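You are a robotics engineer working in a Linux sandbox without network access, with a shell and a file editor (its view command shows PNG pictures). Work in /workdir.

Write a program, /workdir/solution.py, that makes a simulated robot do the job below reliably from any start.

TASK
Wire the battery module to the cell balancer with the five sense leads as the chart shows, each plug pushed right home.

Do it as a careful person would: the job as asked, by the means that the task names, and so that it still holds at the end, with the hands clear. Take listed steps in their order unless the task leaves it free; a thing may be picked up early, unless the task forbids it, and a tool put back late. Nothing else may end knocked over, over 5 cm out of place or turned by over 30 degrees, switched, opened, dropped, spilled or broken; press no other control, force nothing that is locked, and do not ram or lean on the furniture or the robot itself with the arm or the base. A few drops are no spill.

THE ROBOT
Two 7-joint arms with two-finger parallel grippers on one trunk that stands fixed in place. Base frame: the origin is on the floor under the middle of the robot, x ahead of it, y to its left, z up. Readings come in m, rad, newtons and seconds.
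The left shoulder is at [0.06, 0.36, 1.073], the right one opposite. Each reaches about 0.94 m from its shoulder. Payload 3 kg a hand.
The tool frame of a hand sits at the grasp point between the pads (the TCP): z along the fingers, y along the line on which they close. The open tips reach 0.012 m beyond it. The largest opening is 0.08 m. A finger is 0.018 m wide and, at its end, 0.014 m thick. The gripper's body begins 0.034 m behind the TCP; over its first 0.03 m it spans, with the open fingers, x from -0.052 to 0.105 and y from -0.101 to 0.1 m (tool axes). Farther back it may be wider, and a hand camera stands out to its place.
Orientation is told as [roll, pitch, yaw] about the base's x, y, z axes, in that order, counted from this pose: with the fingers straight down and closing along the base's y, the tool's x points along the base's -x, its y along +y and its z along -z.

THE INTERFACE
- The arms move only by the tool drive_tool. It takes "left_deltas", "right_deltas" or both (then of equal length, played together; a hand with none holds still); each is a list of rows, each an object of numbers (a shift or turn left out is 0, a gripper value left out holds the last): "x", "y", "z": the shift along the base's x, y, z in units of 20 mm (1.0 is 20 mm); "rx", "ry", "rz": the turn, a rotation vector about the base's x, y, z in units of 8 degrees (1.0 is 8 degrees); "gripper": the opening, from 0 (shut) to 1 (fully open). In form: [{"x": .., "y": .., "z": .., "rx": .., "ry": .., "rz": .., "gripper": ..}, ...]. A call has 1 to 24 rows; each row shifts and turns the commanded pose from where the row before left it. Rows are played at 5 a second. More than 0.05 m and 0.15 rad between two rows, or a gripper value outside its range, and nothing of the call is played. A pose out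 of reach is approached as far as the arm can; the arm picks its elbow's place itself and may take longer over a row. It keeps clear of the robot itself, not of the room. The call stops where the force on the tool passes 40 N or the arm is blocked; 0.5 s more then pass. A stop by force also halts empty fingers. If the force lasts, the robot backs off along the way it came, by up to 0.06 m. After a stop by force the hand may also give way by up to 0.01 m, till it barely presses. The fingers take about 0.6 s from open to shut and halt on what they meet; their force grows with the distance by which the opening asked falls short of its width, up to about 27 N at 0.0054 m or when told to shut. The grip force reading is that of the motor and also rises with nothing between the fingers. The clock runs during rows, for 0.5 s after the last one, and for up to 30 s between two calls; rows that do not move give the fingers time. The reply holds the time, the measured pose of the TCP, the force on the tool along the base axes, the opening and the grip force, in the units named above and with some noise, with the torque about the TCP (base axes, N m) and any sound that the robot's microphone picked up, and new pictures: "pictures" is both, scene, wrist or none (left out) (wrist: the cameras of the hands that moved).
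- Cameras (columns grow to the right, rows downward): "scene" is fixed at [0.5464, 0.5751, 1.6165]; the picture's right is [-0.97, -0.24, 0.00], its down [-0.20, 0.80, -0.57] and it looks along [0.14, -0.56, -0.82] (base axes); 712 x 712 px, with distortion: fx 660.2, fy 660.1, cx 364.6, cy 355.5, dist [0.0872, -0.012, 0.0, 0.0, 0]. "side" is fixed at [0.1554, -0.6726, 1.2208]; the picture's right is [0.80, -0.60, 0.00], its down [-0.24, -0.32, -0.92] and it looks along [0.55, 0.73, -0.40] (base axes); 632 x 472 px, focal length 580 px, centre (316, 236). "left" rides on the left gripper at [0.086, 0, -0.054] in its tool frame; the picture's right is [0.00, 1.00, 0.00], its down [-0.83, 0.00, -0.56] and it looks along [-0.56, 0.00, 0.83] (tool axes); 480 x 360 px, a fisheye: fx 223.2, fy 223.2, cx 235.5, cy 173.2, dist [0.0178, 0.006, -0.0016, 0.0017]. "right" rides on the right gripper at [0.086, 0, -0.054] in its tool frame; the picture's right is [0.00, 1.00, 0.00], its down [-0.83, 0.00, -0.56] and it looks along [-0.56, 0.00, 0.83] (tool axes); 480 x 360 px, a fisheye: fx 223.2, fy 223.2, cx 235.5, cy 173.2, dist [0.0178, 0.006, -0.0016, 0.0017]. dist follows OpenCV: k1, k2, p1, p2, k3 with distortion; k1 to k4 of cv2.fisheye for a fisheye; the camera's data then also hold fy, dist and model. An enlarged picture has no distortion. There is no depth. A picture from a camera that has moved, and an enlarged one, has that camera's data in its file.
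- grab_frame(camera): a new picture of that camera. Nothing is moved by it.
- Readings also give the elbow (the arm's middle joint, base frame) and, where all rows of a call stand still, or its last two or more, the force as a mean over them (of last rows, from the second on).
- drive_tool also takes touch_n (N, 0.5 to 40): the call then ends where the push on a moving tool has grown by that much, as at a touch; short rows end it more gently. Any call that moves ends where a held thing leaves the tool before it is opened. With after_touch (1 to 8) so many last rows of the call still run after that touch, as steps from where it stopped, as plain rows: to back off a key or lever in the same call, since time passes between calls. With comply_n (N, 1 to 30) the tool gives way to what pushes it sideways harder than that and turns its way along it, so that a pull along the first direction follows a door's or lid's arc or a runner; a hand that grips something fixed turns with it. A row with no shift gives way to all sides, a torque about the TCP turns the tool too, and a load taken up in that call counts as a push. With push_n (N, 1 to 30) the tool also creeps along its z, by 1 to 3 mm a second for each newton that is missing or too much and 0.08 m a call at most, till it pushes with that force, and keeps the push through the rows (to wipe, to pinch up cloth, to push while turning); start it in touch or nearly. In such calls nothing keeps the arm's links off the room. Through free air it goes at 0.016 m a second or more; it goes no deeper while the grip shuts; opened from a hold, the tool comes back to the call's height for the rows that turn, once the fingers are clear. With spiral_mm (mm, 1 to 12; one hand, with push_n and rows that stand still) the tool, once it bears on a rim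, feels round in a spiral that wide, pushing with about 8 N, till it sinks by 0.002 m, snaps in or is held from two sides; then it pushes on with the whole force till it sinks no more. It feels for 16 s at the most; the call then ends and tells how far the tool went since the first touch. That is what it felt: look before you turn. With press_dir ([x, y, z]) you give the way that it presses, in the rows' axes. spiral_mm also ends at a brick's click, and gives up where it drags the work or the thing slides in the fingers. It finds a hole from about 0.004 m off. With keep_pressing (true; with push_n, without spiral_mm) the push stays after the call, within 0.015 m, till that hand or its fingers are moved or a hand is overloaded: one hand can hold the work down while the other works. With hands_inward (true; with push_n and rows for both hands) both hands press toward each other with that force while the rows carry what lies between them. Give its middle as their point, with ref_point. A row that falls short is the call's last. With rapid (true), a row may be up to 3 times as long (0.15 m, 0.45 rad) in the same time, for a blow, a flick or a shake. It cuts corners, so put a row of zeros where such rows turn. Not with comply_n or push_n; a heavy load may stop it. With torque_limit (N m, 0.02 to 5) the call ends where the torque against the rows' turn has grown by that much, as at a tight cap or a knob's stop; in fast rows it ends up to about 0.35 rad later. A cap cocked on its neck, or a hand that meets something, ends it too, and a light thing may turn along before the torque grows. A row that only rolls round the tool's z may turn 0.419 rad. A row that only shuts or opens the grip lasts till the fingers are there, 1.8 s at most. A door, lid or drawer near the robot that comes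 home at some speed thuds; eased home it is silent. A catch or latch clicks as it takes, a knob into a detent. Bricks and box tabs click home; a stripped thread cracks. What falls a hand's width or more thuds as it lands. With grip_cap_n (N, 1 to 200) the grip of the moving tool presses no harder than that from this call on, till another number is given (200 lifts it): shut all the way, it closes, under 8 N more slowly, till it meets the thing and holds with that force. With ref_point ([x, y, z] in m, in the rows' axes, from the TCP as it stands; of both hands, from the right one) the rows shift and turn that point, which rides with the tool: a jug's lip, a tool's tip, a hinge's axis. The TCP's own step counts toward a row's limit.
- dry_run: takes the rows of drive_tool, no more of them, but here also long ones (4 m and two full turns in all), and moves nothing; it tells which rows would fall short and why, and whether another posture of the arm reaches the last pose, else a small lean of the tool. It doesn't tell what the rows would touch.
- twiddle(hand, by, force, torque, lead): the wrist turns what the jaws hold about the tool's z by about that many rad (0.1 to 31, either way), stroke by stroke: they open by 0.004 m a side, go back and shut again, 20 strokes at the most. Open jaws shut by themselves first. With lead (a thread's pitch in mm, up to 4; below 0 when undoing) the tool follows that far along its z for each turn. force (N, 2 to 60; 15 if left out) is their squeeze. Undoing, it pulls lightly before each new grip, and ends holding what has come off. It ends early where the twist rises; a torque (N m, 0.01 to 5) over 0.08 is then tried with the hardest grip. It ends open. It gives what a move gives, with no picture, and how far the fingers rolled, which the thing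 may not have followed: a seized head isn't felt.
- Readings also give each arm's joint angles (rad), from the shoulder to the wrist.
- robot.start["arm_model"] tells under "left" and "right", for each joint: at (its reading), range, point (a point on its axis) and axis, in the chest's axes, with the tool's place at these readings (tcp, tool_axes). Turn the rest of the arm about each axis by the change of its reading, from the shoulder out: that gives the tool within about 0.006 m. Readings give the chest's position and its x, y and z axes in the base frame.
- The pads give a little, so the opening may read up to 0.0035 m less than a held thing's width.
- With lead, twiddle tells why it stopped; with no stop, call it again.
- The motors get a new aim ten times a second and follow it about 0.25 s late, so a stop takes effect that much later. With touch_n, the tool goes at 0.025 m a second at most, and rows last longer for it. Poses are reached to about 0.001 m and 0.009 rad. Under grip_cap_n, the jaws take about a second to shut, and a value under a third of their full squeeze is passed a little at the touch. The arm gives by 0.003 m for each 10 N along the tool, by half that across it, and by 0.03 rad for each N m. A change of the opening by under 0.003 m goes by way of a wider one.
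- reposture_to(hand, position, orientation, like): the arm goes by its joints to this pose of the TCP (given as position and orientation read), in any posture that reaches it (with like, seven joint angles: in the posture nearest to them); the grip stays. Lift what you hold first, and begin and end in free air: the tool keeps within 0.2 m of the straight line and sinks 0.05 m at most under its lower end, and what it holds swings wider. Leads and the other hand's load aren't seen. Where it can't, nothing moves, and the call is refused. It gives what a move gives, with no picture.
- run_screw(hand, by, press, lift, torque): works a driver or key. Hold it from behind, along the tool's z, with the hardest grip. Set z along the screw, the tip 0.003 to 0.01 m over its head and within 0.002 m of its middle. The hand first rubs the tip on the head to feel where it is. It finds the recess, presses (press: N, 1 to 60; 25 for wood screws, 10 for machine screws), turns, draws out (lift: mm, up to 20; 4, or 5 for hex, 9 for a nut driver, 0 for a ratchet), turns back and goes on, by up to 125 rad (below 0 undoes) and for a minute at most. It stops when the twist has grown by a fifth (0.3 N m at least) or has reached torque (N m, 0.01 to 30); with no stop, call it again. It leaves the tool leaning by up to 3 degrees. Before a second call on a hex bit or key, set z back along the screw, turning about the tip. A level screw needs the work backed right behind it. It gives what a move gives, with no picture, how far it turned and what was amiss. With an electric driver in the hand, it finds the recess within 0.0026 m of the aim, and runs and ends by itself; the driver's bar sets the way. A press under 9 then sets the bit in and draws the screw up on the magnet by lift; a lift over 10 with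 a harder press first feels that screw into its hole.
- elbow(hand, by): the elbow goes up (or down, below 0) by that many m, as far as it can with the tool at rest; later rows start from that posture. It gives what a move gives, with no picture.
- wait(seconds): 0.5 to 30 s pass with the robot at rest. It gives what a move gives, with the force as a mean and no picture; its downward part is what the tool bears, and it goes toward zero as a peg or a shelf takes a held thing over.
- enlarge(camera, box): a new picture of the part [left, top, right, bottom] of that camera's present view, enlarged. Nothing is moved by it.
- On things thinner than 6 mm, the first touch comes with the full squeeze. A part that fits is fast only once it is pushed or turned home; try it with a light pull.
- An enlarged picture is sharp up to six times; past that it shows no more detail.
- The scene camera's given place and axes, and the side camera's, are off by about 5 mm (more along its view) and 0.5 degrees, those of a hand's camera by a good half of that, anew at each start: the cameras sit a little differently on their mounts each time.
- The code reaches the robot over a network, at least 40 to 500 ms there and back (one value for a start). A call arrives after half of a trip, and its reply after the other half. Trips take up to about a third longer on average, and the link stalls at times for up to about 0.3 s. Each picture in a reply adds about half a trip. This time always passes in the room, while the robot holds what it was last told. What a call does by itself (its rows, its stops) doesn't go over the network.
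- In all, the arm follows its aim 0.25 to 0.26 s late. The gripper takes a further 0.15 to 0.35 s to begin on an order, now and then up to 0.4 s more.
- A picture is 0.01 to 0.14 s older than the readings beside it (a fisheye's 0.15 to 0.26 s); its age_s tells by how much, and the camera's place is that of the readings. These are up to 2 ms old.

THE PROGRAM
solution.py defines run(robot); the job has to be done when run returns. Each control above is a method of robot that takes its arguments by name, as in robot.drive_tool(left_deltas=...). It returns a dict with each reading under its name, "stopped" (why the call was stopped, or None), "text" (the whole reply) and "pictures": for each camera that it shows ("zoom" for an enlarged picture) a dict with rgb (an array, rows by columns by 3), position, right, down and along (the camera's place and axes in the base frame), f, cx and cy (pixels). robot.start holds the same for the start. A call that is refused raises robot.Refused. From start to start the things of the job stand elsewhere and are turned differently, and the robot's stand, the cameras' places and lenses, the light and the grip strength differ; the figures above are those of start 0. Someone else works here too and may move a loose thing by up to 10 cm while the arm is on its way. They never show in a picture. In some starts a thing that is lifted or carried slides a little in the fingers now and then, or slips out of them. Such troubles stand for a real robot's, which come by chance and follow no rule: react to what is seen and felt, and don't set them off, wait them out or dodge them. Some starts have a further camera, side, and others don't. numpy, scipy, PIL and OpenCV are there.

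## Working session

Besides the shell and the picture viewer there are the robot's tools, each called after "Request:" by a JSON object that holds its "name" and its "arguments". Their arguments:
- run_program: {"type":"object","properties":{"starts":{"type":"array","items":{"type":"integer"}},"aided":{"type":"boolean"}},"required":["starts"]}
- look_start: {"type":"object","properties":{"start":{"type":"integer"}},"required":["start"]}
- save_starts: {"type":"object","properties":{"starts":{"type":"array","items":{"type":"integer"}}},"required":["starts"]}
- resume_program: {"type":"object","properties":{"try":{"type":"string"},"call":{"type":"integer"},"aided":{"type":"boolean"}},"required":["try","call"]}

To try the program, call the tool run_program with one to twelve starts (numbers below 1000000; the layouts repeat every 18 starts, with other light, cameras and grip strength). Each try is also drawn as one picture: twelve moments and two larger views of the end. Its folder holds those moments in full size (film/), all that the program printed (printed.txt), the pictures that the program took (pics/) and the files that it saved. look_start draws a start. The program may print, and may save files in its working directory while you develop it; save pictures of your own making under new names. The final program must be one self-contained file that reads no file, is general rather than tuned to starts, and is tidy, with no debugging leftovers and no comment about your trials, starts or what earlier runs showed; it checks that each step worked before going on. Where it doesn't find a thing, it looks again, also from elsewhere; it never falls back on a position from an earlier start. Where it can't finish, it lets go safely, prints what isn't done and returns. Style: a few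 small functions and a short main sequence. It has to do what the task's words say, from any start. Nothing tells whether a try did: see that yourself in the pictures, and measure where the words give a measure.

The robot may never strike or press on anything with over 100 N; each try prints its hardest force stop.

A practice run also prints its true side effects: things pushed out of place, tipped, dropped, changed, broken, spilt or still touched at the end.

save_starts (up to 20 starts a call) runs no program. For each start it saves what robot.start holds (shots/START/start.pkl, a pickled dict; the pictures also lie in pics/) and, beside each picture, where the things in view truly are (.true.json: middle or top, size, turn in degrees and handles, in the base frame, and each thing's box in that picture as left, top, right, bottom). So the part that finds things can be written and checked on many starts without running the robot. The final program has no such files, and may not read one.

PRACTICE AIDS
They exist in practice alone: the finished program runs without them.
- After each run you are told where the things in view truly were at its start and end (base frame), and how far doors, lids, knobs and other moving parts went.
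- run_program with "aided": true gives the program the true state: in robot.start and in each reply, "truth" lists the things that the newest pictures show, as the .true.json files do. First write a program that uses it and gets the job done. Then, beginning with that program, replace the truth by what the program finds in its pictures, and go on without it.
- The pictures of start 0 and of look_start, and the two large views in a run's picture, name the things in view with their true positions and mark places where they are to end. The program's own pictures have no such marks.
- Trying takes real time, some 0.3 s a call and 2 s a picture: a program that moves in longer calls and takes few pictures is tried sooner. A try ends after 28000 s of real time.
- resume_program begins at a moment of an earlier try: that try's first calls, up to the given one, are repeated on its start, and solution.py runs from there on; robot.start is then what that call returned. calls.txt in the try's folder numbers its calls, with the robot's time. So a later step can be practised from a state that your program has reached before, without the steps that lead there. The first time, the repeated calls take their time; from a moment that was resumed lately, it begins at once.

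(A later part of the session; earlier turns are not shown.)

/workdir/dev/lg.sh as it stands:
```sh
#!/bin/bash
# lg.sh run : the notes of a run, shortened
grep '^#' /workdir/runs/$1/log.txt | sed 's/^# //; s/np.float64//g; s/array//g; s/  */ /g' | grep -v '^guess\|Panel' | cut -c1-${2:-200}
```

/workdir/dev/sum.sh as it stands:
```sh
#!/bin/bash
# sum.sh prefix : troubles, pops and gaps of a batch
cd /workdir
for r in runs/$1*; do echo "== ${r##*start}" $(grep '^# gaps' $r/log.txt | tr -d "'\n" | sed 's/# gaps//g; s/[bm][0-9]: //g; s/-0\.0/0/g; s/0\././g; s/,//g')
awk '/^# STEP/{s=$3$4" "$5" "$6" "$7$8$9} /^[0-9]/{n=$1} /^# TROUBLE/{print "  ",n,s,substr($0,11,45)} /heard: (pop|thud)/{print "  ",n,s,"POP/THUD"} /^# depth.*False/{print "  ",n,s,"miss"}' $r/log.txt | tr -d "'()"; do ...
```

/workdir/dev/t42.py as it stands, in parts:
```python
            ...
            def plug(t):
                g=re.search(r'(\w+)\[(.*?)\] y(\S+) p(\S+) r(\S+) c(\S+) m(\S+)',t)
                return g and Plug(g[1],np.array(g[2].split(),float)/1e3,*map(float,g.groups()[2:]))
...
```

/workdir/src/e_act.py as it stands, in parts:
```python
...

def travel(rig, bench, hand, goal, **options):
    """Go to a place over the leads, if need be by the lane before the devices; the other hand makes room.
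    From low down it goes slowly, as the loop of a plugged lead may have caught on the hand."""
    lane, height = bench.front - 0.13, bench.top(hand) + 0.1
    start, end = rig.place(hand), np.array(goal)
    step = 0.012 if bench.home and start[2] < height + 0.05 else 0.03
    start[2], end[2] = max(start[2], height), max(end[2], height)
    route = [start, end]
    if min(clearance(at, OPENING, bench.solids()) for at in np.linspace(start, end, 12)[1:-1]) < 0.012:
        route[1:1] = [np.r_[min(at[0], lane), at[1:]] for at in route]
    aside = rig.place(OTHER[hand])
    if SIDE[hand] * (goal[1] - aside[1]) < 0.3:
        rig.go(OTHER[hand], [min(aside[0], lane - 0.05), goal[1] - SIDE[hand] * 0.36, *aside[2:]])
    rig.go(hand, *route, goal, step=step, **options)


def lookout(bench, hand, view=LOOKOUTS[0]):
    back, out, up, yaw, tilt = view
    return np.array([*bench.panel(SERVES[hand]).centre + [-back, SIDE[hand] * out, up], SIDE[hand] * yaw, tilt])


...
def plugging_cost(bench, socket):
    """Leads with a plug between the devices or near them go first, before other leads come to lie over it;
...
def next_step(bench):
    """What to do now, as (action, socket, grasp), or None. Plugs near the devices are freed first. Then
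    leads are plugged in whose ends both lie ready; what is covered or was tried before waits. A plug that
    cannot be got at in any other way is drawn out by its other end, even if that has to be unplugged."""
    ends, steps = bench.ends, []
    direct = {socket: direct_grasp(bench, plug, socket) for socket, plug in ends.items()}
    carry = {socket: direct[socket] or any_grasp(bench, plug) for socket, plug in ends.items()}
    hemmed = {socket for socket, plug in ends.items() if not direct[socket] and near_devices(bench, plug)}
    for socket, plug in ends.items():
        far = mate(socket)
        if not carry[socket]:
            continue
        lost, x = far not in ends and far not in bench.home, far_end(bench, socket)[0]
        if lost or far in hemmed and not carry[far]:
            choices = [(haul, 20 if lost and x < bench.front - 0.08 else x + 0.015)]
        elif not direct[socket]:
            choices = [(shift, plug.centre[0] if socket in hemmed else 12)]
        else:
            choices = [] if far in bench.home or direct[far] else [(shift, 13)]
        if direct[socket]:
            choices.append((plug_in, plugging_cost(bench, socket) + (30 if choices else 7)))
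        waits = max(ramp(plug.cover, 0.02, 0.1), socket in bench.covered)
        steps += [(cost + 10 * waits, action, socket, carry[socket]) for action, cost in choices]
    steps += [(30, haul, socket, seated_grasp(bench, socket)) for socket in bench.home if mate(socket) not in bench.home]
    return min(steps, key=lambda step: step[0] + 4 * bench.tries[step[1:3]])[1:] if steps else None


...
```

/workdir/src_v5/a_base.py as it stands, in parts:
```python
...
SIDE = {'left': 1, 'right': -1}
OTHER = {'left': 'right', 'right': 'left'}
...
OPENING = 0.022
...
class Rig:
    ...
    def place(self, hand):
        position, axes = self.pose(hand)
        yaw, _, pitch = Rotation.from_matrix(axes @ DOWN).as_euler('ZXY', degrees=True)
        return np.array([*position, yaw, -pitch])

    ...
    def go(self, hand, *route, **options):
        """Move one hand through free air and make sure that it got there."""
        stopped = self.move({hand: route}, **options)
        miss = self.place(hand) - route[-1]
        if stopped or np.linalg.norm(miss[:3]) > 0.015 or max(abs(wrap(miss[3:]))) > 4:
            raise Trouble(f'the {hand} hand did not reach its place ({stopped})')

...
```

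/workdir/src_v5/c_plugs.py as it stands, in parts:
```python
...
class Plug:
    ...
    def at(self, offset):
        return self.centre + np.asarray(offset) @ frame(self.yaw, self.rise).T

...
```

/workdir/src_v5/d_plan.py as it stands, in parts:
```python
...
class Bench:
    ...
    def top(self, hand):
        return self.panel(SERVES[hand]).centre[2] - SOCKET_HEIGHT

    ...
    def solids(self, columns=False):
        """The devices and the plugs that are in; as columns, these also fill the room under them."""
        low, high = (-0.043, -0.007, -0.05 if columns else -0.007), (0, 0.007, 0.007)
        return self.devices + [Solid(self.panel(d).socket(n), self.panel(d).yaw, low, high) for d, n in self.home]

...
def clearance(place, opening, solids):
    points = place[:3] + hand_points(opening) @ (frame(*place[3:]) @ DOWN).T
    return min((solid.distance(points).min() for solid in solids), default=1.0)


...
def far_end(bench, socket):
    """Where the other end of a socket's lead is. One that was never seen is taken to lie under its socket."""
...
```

```bash
cd /workdir; dev/sum.sh 025; dev/lg.sh 025_start336 200 | grep 'STEP\|TROUB\|ends\|PRESS' | cut -c1-200; dev/lg.sh 025_start344 200 | grep 'STEP\|TROUB\|ends\|PRESS' | tail -42| cut -c1-200
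```

```text
== 334 {.2 .2 .2 0 0} {-.2 .1 .1 0 .2}
== 335 {-.4 .2 .1 0 .0} {-.2 .2 .1 0 .2}
== 336 {11.5 11.0 11.0 11.0 11.0} {-.5 .0 0 .2 .2} {-.1 .3 .1 0 .3} {-.4 0 .0 1.8 .1} {-.1 .7 .1 0 .2} {-.2 0 .0 .0 .2}
   109 balancer,2 plug_in right 0,18.0,-0.005 the plug is not in the fingers as it should b
   268 balancer,2 plug_in right 28,18.0,-0.005 a lead lies over the plug
   286 balancer,0 shift right -15,-32,0.011 a lead lies over the plug
   316 balancer,0 plug_in left 15,18.0,-0.005 miss
   326 balancer,0 plug_in left 15,18.0,-0.005 miss
   331 balancer,0 plug_in left 15,18.0,-0.005 the plug did not go home
   390 balancer,2 plug_in right 28,18.0,-0.005 the right hand did not reach its place stopp
   438 balancer,2 plug_in right 28,18.0,-0.005 POP/THUD
== 337 {.1 .4 .2 0 -.1} {-.3 .1 .1 .8 0} {0 .4 .3 .0 -.1} {0 .3 0 .1 .1}
== 338 {.1 .2 .2 0 0} {0 0 .3 .0 .3}
== 339 {.3 .1 .2 0 -.1} {-.2 .0 .2 0 .3}
== 340 {.1 .3 .2 0 -.1} {-.1 0 .2 .0 .2}
== 341 {.0 .9 0 -.1 .2} {.3 .1 .1 0 -.1} {0 .7 .0 -.1 .3} {.3 0 .1 .0 -.2}
   278 balancer,0 plug_in left 0,18.0,-0.005 the plug is not in the fingers as it should b
== 342 {-.2 .1 0 .0 .1} {-.4 0 .1 .0 .0}
   222 balancer,2 plug_in right 0,18.0,-0.005 a lead lies over the plug
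   276 balancer,0 plug_in right 0,18.0,-0.005 a lead lies over the plug
   293 balancer,0 plug_in right 15,18.0,-0.005 the plug is no longer where it was
== 343 {-.1 .8 .1 0 .0} {-.2 .1 .3 0 .1} {-.3 .4 .1 0 .1} {-.4 .0 .0 0 .1}
== 344 {-.1 .0 .2 .6} {0 .0 .0 .2} {-.4 .4 .1 0 .3} {0 .0 .2 0 .3}
   271 balancer,2 plug_in left -15,18.0,-0.005 there is no room for the hand at the plug
   301 balancer,2 plug_in left -15,18.0,-0.005 there is no room for the hand at the plug
   313 balancer,2 plug_in left -15,18.0,-0.005 there is no room for the hand at the plug
   325 balancer,2 plug_in left -15,18.0,-0.005 there is no room for the hand at the plug
   337 balancer,2 plug_in left -15,18.0,-0.005 there is no room for the hand at the plug
   349 balancer,2 plug_in left -15,18.0,-0.005 there is no room for the hand at the plug
   361 balancer,2 plug_in left -15,18.0,-0.005 there is no room for the hand at the plug
   372 module,2 haul left 0,18.0,-0.005 POP/THUD
== 345 {.0 .5 .2 0 -.2} {-.1 -.1 .3 .2 .2}
ends m0(129,110,89)0 b0(136,-129,-91)0 m1(190,52,89)15 b1(202,-187,-90)0 m2(87,170,96)0 b2(31,-67,-82)Xh m3(210,30,82)0 b3(190,-199,-105)0 m4(165,139,119)0 b4(37,-83,-79)ch
STEP ('balancer', 4) shift right (0, 0, 0.004)
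ends m0(129,110,89)0 b0(136,-130,-90)0/0.10 m1(190,52,88)0 b1(202,-187,-90)0 m2(87,169,96)0 b2(31,-67,-81)Xh m3(210,30,82)0 b3(190,-199,-105)0 m4(160,130,99)0 b4(147,-108,-88)0
STEP ('module', 2) haul left (0, 18.0, -0.005)
ends m0(129,110,90)0 b0(136,-129,-89)0/0.10 m1(190,52,89)0 b1(202,-187,-90)0 m2(162,239,97)0 b2(124,3,-78)0 m3(210,30,82)0 b3(190,-199,-105)0 m4(160,130,99)0 b4(148,-108,-88)0
STEP ('module', 4) plug_in left (0, 18.0, -0.005)
ends m0(129,110,89)0 b0(136,-129,-90)0 m1(190,52,88)0 b1(202,-187,-90)0 m2(162,239,97)0 b2(124,3,-78)0 m3(210,30,82)0 b3(190,-199,-105)0 b4(148,-106,-89)0
STEP ('module', 2) plug_in left (0, 18.0, -0.005)
ends m0(129,110,90)0 b0(136,-129,-91)0 m1(190,52,88)0 b1(202,-187,-90)0 b2(128,4,-80)0 m3(210,30,82)0 b3(190,-199,-105)0 b4(148,-106,-89)0
STEP ('balancer', 2) plug_in right (0, 18.0, -0.005)
TROUBLE the plug is not in the fingers as it should be
ends m0(129,110,90)0 b0(136,-129,-90)0 m1(190,52,88)0 b1(202,-187,-90)0 b2(136,-1,7)c m3(210,30,82)0 b3(190,-199,-105)0 b4(147,-105,-89)0
STEP ('module', 3) plug_in left (0, 18.0, -0.005)
ends m0(129,110,89)0 b0(136,-129,-89)0 m1(190,53,88)0 b1(202,-187,-90)0 b2(135,-1,3)c b3(187,-148,-87)0 b4(147,-106,-89)0
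STEP ('module', 0) plug_in left (0, 18.0, -0.005)
ends b0(135,-129,85)0 m1(190,52,87)0 b1(202,-187,-90)0 b2(119,-19,-28)c b3(187,-148,-87)0 b4(148,-106,-89)0
STEP ('module', 1) plug_in left (0, 18.0, -0.005)
ends b0(135,-129,-94)0 b1(203,-158,-89)0 b2(119,-19,-27)c b3(188,-148,-87)0 b4(148,-106,-89)0
STEP ('balancer', 4) plug_in right (0, 18.0, -0.005)
ends b1(203,-157,-89)0 b2(119,-19,-27)15 b3(187,-148,-87)0
STEP ('balancer', 1) plug_in right (0, 18.0, -0.005)
ends b0(135,-130,87)-28/0.09 b2(116,-21,-25)28 b3(187,-148,-87)0
STEP ('balancer', 3) plug_in right (0, 18.0, -0.005)
ends b0(135,-130,87)-28/0.07 b2(114,-19,-22)28
STEP ('balancer', 2) plug_in right (28, 18.0, -0.005)
TROUBLE a lead lies over the plug
ends b0(136,-129,-91)ch/0.14 b2(119,-26,172)ch/0.15
STEP ('balancer', 0) shift right (-15, -32, 0.011)
TROUBLE a lead lies over the plug
ends b0(135,-129,-91)15/0.13 b2(114,-18,-22)28
STEP ('balancer', 0) plug_in left (15, 18.0, -0.005)
TROUBLE the plug did not go home
ends b0(194,-115,-40)0 b2(106,-32,-46)15/0.31
STEP ('balancer', 0) plug_in left (0, 18.0, -0.005)
ends b2(106,-32,-46)28/0.28
STEP ('balancer', 2) plug_in right (28, 18.0, -0.005)
TROUBLE the right hand did not reach its place (stopped in row 8 (right hand): the force on the tool passed its limit at 50 N (the readings are from after the stop); the commanded pose is now the meas
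PRESSED ('balancer', 2) True
PRESSED ('balancer', 4) True
PRESSED ('balancer', 1) True
PRESSED ('balancer', 0) True
PRESSED ('balancer', 3) True
STEP ('module', 3) plug_in left (0, 18.0, -0.005)
ends m0(145,98,84)0 b0(109,-136,-85)0 m1(90,180,81)0 b1(179,-49,-107)-28 b2(148,7,-90)c b3(172,-75,-92)0 b4(158,-99,-93)0
STEP ('module', 1) plug_in left (0, 18.0, -0.005)
ends m0(145,98,85)0 b0(109,-136,-85)0 b1(179,-49,-108)-28 b2(148,7,-90)c b3(172,-75,-92)0 b4(158,-99,-93)0
STEP ('module', 0) plug_in left (0, 18.0, -0.005)
ends b0(109,-136,-85)0 b1(179,-49,-107)-28 b2(149,6,-90)c b3(172,-75,-92)0 b4(158,-99,-93)0
STEP ('balancer', 1) plug_in left (-28, 18.0, -0.005)
ends b0(108,-136,-86)0 b2(133,-1,-85)28/0.05 b3(171,-75,-94)0 b4(158,-100,-94)0
STEP ('balancer', 3) plug_in right (0, 18.0, -0.005)
ends b0(108,-137,-85)ch b2(131,8,-85)28/0.06 b4(158,-101,-94)0
STEP ('balancer', 0) shift left (-15, -20, 0.004)
ends b0(193,-111,-128)0 b2(132,-4,-87)-15/0.07 b4(158,-102,-93)0
STEP ('balancer', 0) plug_in left (0, 18.0, -0.005)
ends b2(131,-3,-89)-15 b4(158,-102,-94)0
STEP ('balancer', 2) plug_in left (-15, 18.0, -0.005)
TROUBLE there is no room for the hand at the plug
ends b2(131,-3,-88)-15 b4(158,-102,-93)0
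STEP ('balancer', 4) plug_in right (0, 18.0, -0.005)
ends b2(132,-3,-88)-15
STEP ('balancer', 2) plug_in left (-15, 18.0, -0.005)
TROUBLE there is no room for the hand at the plug
ends b2(133,-4,-89)-15
STEP ('balancer', 2) plug_in left (-15, 18.0, -0.005)
TROUBLE there is no room for the hand at the plug
ends b2(132,-4,-88)-15
STEP ('balancer', 2) plug_in left (-15, 18.0, -0.005)
TROUBLE there is no room for the hand at the plug
ends b2(132,-4,-88)-15
STEP ('balancer', 2) plug_in left (-15, 18.0, -0.005)
TROUBLE there is no room for the hand at the plug
ends b2(132,-3,-88)-15
STEP ('balancer', 2) plug_in left (-15, 18.0, -0.005)
TROUBLE there is no room for the hand at the plug
ends b2(133,-4,-89)-15
STEP ('balancer', 2) plug_in left (-15, 18.0, -0.005)
TROUBLE there is no room for the hand at the plug
ends b2(132,-4,-88)-15
STEP ('module', 2) haul left (0, 18.0, -0.005)
ends m2(128,266,59)0 b2(147,49,-58)0
STEP ('module', 2) plug_in left (0, 18.0, -0.005)
ends b2(147,49,-59)0
STEP ('balancer', 2) plug_in right (0, 18.0, -0.005)
```

```bash
cd /workdir; awk '/^[0-9]/{n=$1} (n>=298 && n<=333) || (n>=376 && n<=400) || (n>=425 && n<=446)' runs/025_start336/log.txt | grep -v '^# \(guess\|ends\)' | sed 's/ q \[[^]]*\]//; s/stops so far.* N//' | cut -c1-175
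```

```text
298 674.3 drive l 17 [0.5775, -0.0297, 0.8694] [0.2, -10.0, -76.4] F [0.5, 0.6, 0.2] w 0.0292
299 enlarge left [235, 63, 369, 197]
300 677.6 drive l 10 [0.6351, -0.0163, 0.8394] [-0.1, -18.0, -76.7] F [0.0, 0.1, -0.1] w 0.0292
301 enlarge left [150, 51, 320, 221]
# fit black[639.1 -24.9 746.9] y-92.1 p1.0 r3 c0.15 m0.18
302 681.6 drive l 9 [0.6379, -0.0188, 0.7777] [0.2, -18.9, -77.2] F [-0.6, 0.4, 0.1] w 0.0292
303 682.8 drive l 2 [0.6381, -0.0194, 0.7786] [0.2, -19.0, -77.2] F [-0.4, -0.4, -1.2] w 0.0292
304 684.4 drive l 1 [0.6387, -0.0196, 0.7627] [0.3, -19.0, -77.3] F [1.7, -0.6, 1.5] w 0.0292
305 685.8 drive l 1 [0.6405, -0.0195, 0.7649] [0.0, -19.4, -77.1] F [2.8, -2.4, 4.7] w 0.0105
306 687.1 drive l 3 [0.6386, -0.0087, 0.8217] [-0.2, -19.1, -77.1] F [1.7, -1.7, -0.5] w 0.0105
307 691.0 drive l 15 [0.633, 0.1055, 0.8417] [-0.3, 12.1, -0.1] F [1.5, -3.3, -1.4] w 0.0105
308 enlarge left [153, 167, 314, 328]
# held seen [ 0.   0.3 -1.4] 9.5 true []
309 693.4 drive l 6 [0.7251, 0.1043, 0.8061] [0.2, -9.0, -0.3] F [0.7, -0.5, -0.3] w 0.0104
310 701.6 drive l 2 [0.7605, 0.107, 0.8104] [0.0, -5.0, -1.4] F [-4.8, 0.0, 1.5] w 0.0105 the left tool went since the first touch: [0.0177, 0.003, 0.0047] stopped in row 2 (l
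311 703.1 drive l 1 [0.7606, 0.1071, 0.8103] [0.0, -4.9, -1.5] F [-4.2, 0.6, 1.5] w 0.0116
312 704.8 drive l 2 [0.7589, 0.1048, 0.8027] [0.0, -18.0, 0.1] F [-3.2, 0.8, 0.8] w 0.0119
313 706.2 drive l 1 [0.7589, 0.1045, 0.8027] [0.0, -18.0, -0.1] F [-4.3, -0.6, 0.9] w 0.011
314 723.4 drive l 2 [0.7593, 0.1034, 0.8026] [0.3, -17.8, 0.0] F [-9.4, 1.5, 2.2] w 0.011 the left tool went since the first touch: [0.0003, -0.0009, -0.0003]
315 725.8 drive l 8 [0.7598, 0.1036, 0.8026] [0.3, -17.5, -0.2] F [-18.0, 1.9, 3.7] w 0.011
316 727.0 drive l 2 [0.7362, 0.1053, 0.8016] [0.1, -18.2, -0.1] F [-0.3, 0.3, -0.8] w 0.011
# depth [-18.7392   0.5215  -3.2804  -0.1781   9.2201] False
317 730.8 drive l 15 [0.6308, 0.1027, 0.8417] [0.0, 12.3, 0.5] F [1.5, -2.3, -1.0] w 0.0107
318 enlarge left [152, 167, 313, 328]
# held seen [ 0.   0.5 -0.7] 5.3 true []
319 733.4 drive l 7 [0.7243, 0.102, 0.8049] [0.1, -12.6, 0.4] F [0.5, 0.1, 0.0] w 0.0107
320 754.0 drive l 2 [0.7604, 0.0999, 0.8099] [-0.1, -12.3, 0.2] F [-8.7, 2.7, 0.9] w 0.0106 the left tool went since the first touch: [0.0002, -0.002, 0.0055]
321 755.5 drive l 1 [0.7605, 0.0999, 0.8098] [0.2, -12.4, 0.0] F [-8.0, 2.5, 0.7] w 0.0113
322 757.2 drive l 1 [0.7604, 0.1021, 0.8039] [0.0, -18.3, -0.1] F [-10.9, -0.9, 2.2] w 0.0117
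323 758.7 drive l 1 [0.7604, 0.1017, 0.8039] [0.0, -18.1, -0.1] F [-10.9, -1.5, 2.3] w 0.0111
324 775.7 drive l 2 [0.7601, 0.1014, 0.8041] [0.4, -18.2, -0.1] F [-7.4, 2.4, 0.7] w 0.011 the left tool went since the first touch: [-0.0003, -0.0002, 0.0003]
325 778.0 drive l 8 [0.7608, 0.1016, 0.8041] [0.5, -18.0, -0.3] F [-15.7, 3.0, 3.5] w 0.0106
326 779.2 drive l 2 [0.7359, 0.1015, 0.8044] [0.0, -18.2, 0.3] F [0.4, -0.7, 0.1] w 0.011
# depth [-18.0838  -3.0772   0.1569   0.205    5.4722] False
327 785.4 drive l 24 [0.5945, 0.0017, 0.791] [0.2, -18.0, -94.9] F [0.3, 1.3, 0.4] w 0.011
328 786.4 drive l 1 [0.5956, 0.0031, 0.7854] [0.2, -17.9, -94.9] F [-1.0, 4.9, 10.4] w 0.011
329 787.5 drive l 1 [0.5954, 0.0025, 0.7845] [0.1, -18.0, -94.9] F [0.1, -0.4, 0.1] w 0.011 stopped in row 1 (left hand): the force on the tool changed by as much as was asked
330 789.3 drive l 1 [0.5948, 0.0022, 0.7848] [0.1, -18.0, -94.9] F [-0.5, 0.5, 0.4] w 0.022
331 790.5 drive l 2 [0.5956, 0.002, 0.8351] [0.2, -17.9, -94.9] F [0.4, -0.6, 0.8] w 0.022
# TROUBLE the plug did not go home
332 791.9 drive l 1 [0.5955, 0.0019, 0.8351] [0.1, -18.0, -94.9] F [-0.5, -0.3, -0.1] w 0.0327
333 793.0 drive l 2 [0.5961, 0.0028, 0.885] [0.2, -17.9, -94.9] F [0.1, -0.5, 0.6] w 0.0327
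376 913.3 drive r 9 [0.6454, -0.0596, 0.8715] [-0.2, -10.0, -18.2] F [-0.4, -0.5, -0.2] w 0.0371
377 enlarge right [232, 54, 368, 191]
378 916.6 drive r 10 [0.663, -0.0041, 0.8399] [-0.1, -17.9, -18.1] F [-0.8, 1.1, 0.1] w 0.0371
379 enlarge right [144, 43, 318, 216]
# fit yellow[669.2  -3.3 745.6] y-36.7 p0.3 r89 c0.07 m0.14
380 920.7 drive r 9 [0.6647, -0.0017, 0.7775] [-0.1, -17.9, -22.0] F [0.4, 0.3, -0.1] w 0.0314
381 922.2 drive r 1 [0.665, -0.0015, 0.7604] [0.0, -17.9, -22.0] F [-0.2, -1.3, 0.2] w 0.0314
382 923.5 drive r 1 [0.665, -0.0016, 0.7594] [-0.1, -17.9, -22.0] F [0.5, -0.1, 0.1] w 0.0132
383 924.9 drive r 3 [0.656, 0.0047, 0.8165] [-0.1, -17.8, -22.0] F [-0.5, 0.1, -2.4] w 0.0132
384 927.3 drive r 8 [0.6337, 0.0257, 0.8409] [0.1, 12.2, 0.0] F [2.0, -1.0, -1.3] w 0.0132
385 enlarge right [146, 163, 311, 328]
# held seen [0.  2.4 0. ] 0.0 true []
386 930.0 drive r 7 [0.725, 0.0235, 0.8021] [-0.2, -17.9, 0.0] F [0.0, 1.0, 0.6] w 0.0132
387 936.9 drive r 2 [0.7532, 0.0259, 0.8042] [-0.8, -16.1, -1.1] F [-0.5, -1.2, -0.6] w 0.0131 the right tool went since the first touch: [0.0136, 0.0028, 0.0029] heard: snap 
# depth [ 0.134   1.7941  2.1316 -1.3488 -1.8984] True
388 938.2 drive r 1 [0.7532, 0.026, 0.8043] [-0.8, -16.1, -1.2] F [-0.4, 0.1, -1.1] w 0.024
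389 939.4 drive r 2 [0.7545, 0.0255, 0.8517] [0.2, -16.0, -1.5] F [-1.6, 0.3, -1.9] w 0.0241
390 942.8 drive r 14 [0.6787, -0.1137, 0.8485] [1.2, -17.1, -0.6] F [4.2, 15.2, -3.5] w 0.0267  (the readings are from after the stop); the commanded pose is now the measured 
# TROUBLE the right hand did not reach its place (stopped in row 8 (right hand): the force on the tool passed its limit at 50 N (the readings are from after the stop); the com
391 enlarge left [33, 252, 91, 292]
# fit None
# fit None
# fit None
# fit None
# fit None
# gaps {'b0': 11.5, 'b1': 11.0, 'b2': 11.0, 'b3': 11.0, 'b4': 11.0}
392 947.9 drive l 18 [0.7408, 0.323, 0.966] [0.2, 0.2, 90.1] F [-0.4, 0.4, 1.1] w 0.0242 
393 enlarge left [190, 18, 256, 215]
# fit yellow[757.4 325.1 791.7] y0.3 p0.0 r-3 c0.00 m0.10
# fit red[757.4 245.1 791.7] y0.4 p-0.0 r-1 c0.00 m0.12
# fit white[757.2 365.5 791.7] y0.2 p0.1 r-74 c0.00 m0.15
# fit black[758.2 404.7 791.7] y0.1 p-0.1 r6 c0.00 m0.10
# fit blue[757.3 280.  791.7] y4.1 p0.5 r7 c0.02 m0.27
# gaps {'m0': -0.5, 'm1': 0.0, 'm2': -0.0, 'm3': 0.2, 'm4': 0.2}
394 952.3 drive l 6 [0.5945, 0.385, 0.966] [-0.2, 0.7, 90.0] F [0.6, -0.1, 0.5] w 0.0242 
395 956.5 drive r 17 [0.7526, 0.0219, 0.8314] [-0.2, -17.5, -0.1] F [0.1, -0.5, 0.0] w 0.0241 
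396 958.5 drive r 1 [0.7502, 0.0262, 0.8039] [0.0, -18.0, -0.2] F [0.0, 0.6, -0.3] w 0.0241 
397 959.8 drive r 1 [0.7501, 0.0259, 0.804] [0.0, -18.0, -0.3] F [-0.7, -1.1, 0.1] w 0.0129 
398 962.2 drive r 8 [0.7504, 0.026, 0.8042] [-0.3, -17.5, -0.3] F [-17.5, -7.8, 2.1] w 0.0129 
399 964.6 drive r 1 [0.7504, 0.026, 0.8043] [-0.3, -17.6, -0.3] F [-0.2, 0.4, -0.1] w 0.0241 
400 965.8 drive r 2 [0.7562, 0.0251, 0.8534] [0.6, -18.0, -0.2] F [0.7, -0.9, 0.5] w 0.0241 
# PRESSED ('balancer', 2) True
425 1024.6 drive r 1 [0.7514, -0.0156, 0.8001] [0.3, -17.7, 0.1] F [1.7, 2.4, -0.3] w 0.0113 
426 1027.0 drive r 8 [0.7527, -0.0152, 0.8001] [0.1, -17.3, 0.0] F [-15.4, -0.1, 2.7] w 0.0113 
427 1029.1 drive r 1 [0.7526, -0.0152, 0.8001] [0.1, -17.3, 0.1] F [-0.9, -0.3, 1.1] w 0.0225 
428 1030.3 drive r 2 [0.7578, -0.017, 0.8482] [-0.1, -18.0, 0.1] F [-0.9, 0.1, 0.1] w 0.0225 
# PRESSED ('balancer', 3) True
429 1033.5 drive r 12 [0.5926, -0.3338, 0.8488] [0.3, -17.7, 0.2] F [-0.3, 0.2, -0.1] w 0.0225 
430 1039.1 drive l 24 [0.7017, 0.1051, 0.9358] [0.2, -4.6, 66.8] F [0.7, 0.6, 0.9] w 0.0241 
431 1041.9 drive l 10 [0.7381, 0.0232, 0.9647] [0.1, -0.3, 90.1] F [0.3, 0.5, 0.6] w 0.0241 
432 enlarge left [187, 16, 254, 214]
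# fit yellow[757.6  25.7 791.5] y0.1 p-0.0 r-43 c0.00 m0.10
# fit red[757.5 -54.5 791.4] y0.2 p-0.0 r-2 c0.00 m0.11
# fit white[757.3  66.7 791.5] y0.2 p-0.0 r-67 c0.00 m0.19
# fit black[758.1 104.5 791.4] y0.1 p0.0 r-73 c0.00 m0.09
# fit blue[757.7 -14.4 791.4] y0.4 p0.1 r7 c0.00 m0.11
# gaps {'b0': -0.1, 'b1': 0.3, 'b2': 0.1, 'b3': -0.0, 'b4': 0.3}
433 1047.5 drive l 14 [0.7388, 0.322, 0.9648] [0.1, -0.2, 90.1] F [-0.9, -0.1, 0.8] w 0.0241 
434 enlarge left [188, 18, 254, 215]
# fit yellow[757.3 325.1 791.7] y0.3 p-0.0 r-56 c0.00 m0.10
# fit red[757.5 245.  791.7] y0.3 p0.0 r-0 c0.00 m0.12
# fit white[757.3 365.3 791.7] y0.3 p0.1 r-74 c0.00 m0.14
# fit black[758.1 404.5 791.7] y0.1 p-0.1 r8 c0.00 m0.09
# fit blue[755.7 285.1 791.7] y0.5 p0.0 r-78 c0.00 m0.10
# gaps {'m0': -0.4, 'm1': -0.0, 'm2': 0.0, 'm3': 1.8, 'm4': 0.1}
435 1054.7 drive l 23 [0.751, 0.2863, 0.8347] [0.1, -18.0, -0.1] F [-0.3, -0.9, 0.4] w 0.0241 
436 1056.7 drive l 2 [0.7505, 0.2858, 0.807] [0.1, -18.0, -0.1] F [0.0, 0.2, 0.3] w 0.0241 
437 1058.0 drive l 1 [0.7504, 0.2856, 0.8068] [0.1, -18.0, -0.1] F [-0.3, 0.0, -0.5] w 0.0108 
438 1060.4 drive l 8 [0.711, 0.2862, 0.8058] [0.1, -18.0, -0.1] F [0.1, -0.3, -0.2] w 0.0108 heard: pop 
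439 1063.5 drive l 11 [0.6345, 0.2871, 0.8439] [-0.1, 12.1, -0.2] F [-0.3, -0.3, -0.6] w 0.0108 
440 enlarge left [152, 167, 314, 328]
# held seen [-0.   0.3 -3.9] -0.5 true []
441 1066.1 drive l 7 [0.7256, 0.285, 0.8085] [0.2, -18.3, 0.0] F [-0.1, -0.6, -0.2] w 0.0108 
442 1071.8 drive l 2 [0.7528, 0.2851, 0.8077] [0.0, -16.9, -0.2] F [-0.1, 0.6, -1.7] w 0.0108 the left tool went since the first touch: [0.0063, 0.0002, 0.0001] heard: snap  s
# depth [ 0.0164  0.024   0.4417 -0.3493 -1.5752] True
443 1073.7 drive l 1 [0.7528, 0.2851, 0.8077] [0.0, -16.8, -0.2] F [-0.7, 0.0, 0.8] w 0.0216 
444 1074.9 drive l 2 [0.7521, 0.2853, 0.8563] [0.0, -16.8, -0.2] F [0.2, 0.1, -0.6] w 0.0216 
445 1080.5 drive l 24 [0.6436, 0.1446, 0.9156] [0.2, -7.5, 48.8] F [0.2, 0.1, -0.7] w 0.0216 
446 1085.7 drive l 22 [0.7423, 0.0264, 0.9667] [0.0, 0.0, 90.0] F [0.9, -0.5, 0.6] w 0.0216 
```

```bash
cd /workdir; python3 - <<'E'
p='/workdir/src/e_act.py'; s=open(p).read()
old=s[s.index('def travel('):s.index('def lookout(')]
new='''def pace(rig, bench, hand):
    """The length of a row: short from low down, where the loop of a plugged lead may have caught on the hand."""
    return 0.012 if bench.home and rig.place(hand)[2] < bench.top(hand) + 0.15 else 0.03


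def travel(rig, bench, hand, goal, **options):
    """Go to a place over the leads, if need be by the lane before the devices; the other hand makes room."""
    lane, height = bench.front - 0.13, bench.top(hand) + 0.1
    start, end = rig.place(hand), np.array(goal)
    start[2], end[2] = max(start[2], height), max(end[2], height)
    route = [start, end]
    if min(clearance(at, OPENING, bench.solids()) for at in np.linspace(start, end, 12)[1:-1]) < 0.012:
        route[1:1] = [np.r_[min(at[0], lane), at[1:]] for at in route]
    other, (x, y, z, *angles) = OTHER[hand], rig.place(OTHER[hand])
    if SIDE[hand] * (goal[1] - y) < 0.3:
        x, z = min(x, lane - 0.05), max(z, height + 0.08)
        rig.go(other, [x, y, z, *angles], [x, goal[1] - SIDE[hand] * 0.36, z, *angles], step=pace(rig, bench, other))
    rig.go(hand, *route, goal, step=pace(rig, bench, hand), **options)


'''
s=s.replace(old,new)
old=s[s.index('        lost, x = far not in ends'):s.index('        waits = max(')]
new='''        lost, x = far not in ends and far not in bench.home, far_end(bench, socket)[0]
        ready = far in bench.home or direct.get(far)
        if lost or far in hemmed and not carry[far]:
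            choices = [(haul, 20 if lost and x < bench.front - 0.08 else x + 0.015)]
        elif not direct[socket]:
            choices = [(shift, plug.centre[0] if socket in hemmed else 12)]
        else:
            choices = [(shift, 15 if ready else 13)]
        if direct[socket]:
            choices.append((plug_in, plugging_cost(bench, socket) + (7 if ready else 30)))
'''
s=s.replace(old,new)
open(p,'w').write(s)
E
./mk.sh; awk 'length>125{print FILENAME": "FNR": "length}' src/*.py
```

```text
src/c_plugs.py: 187: 126
```

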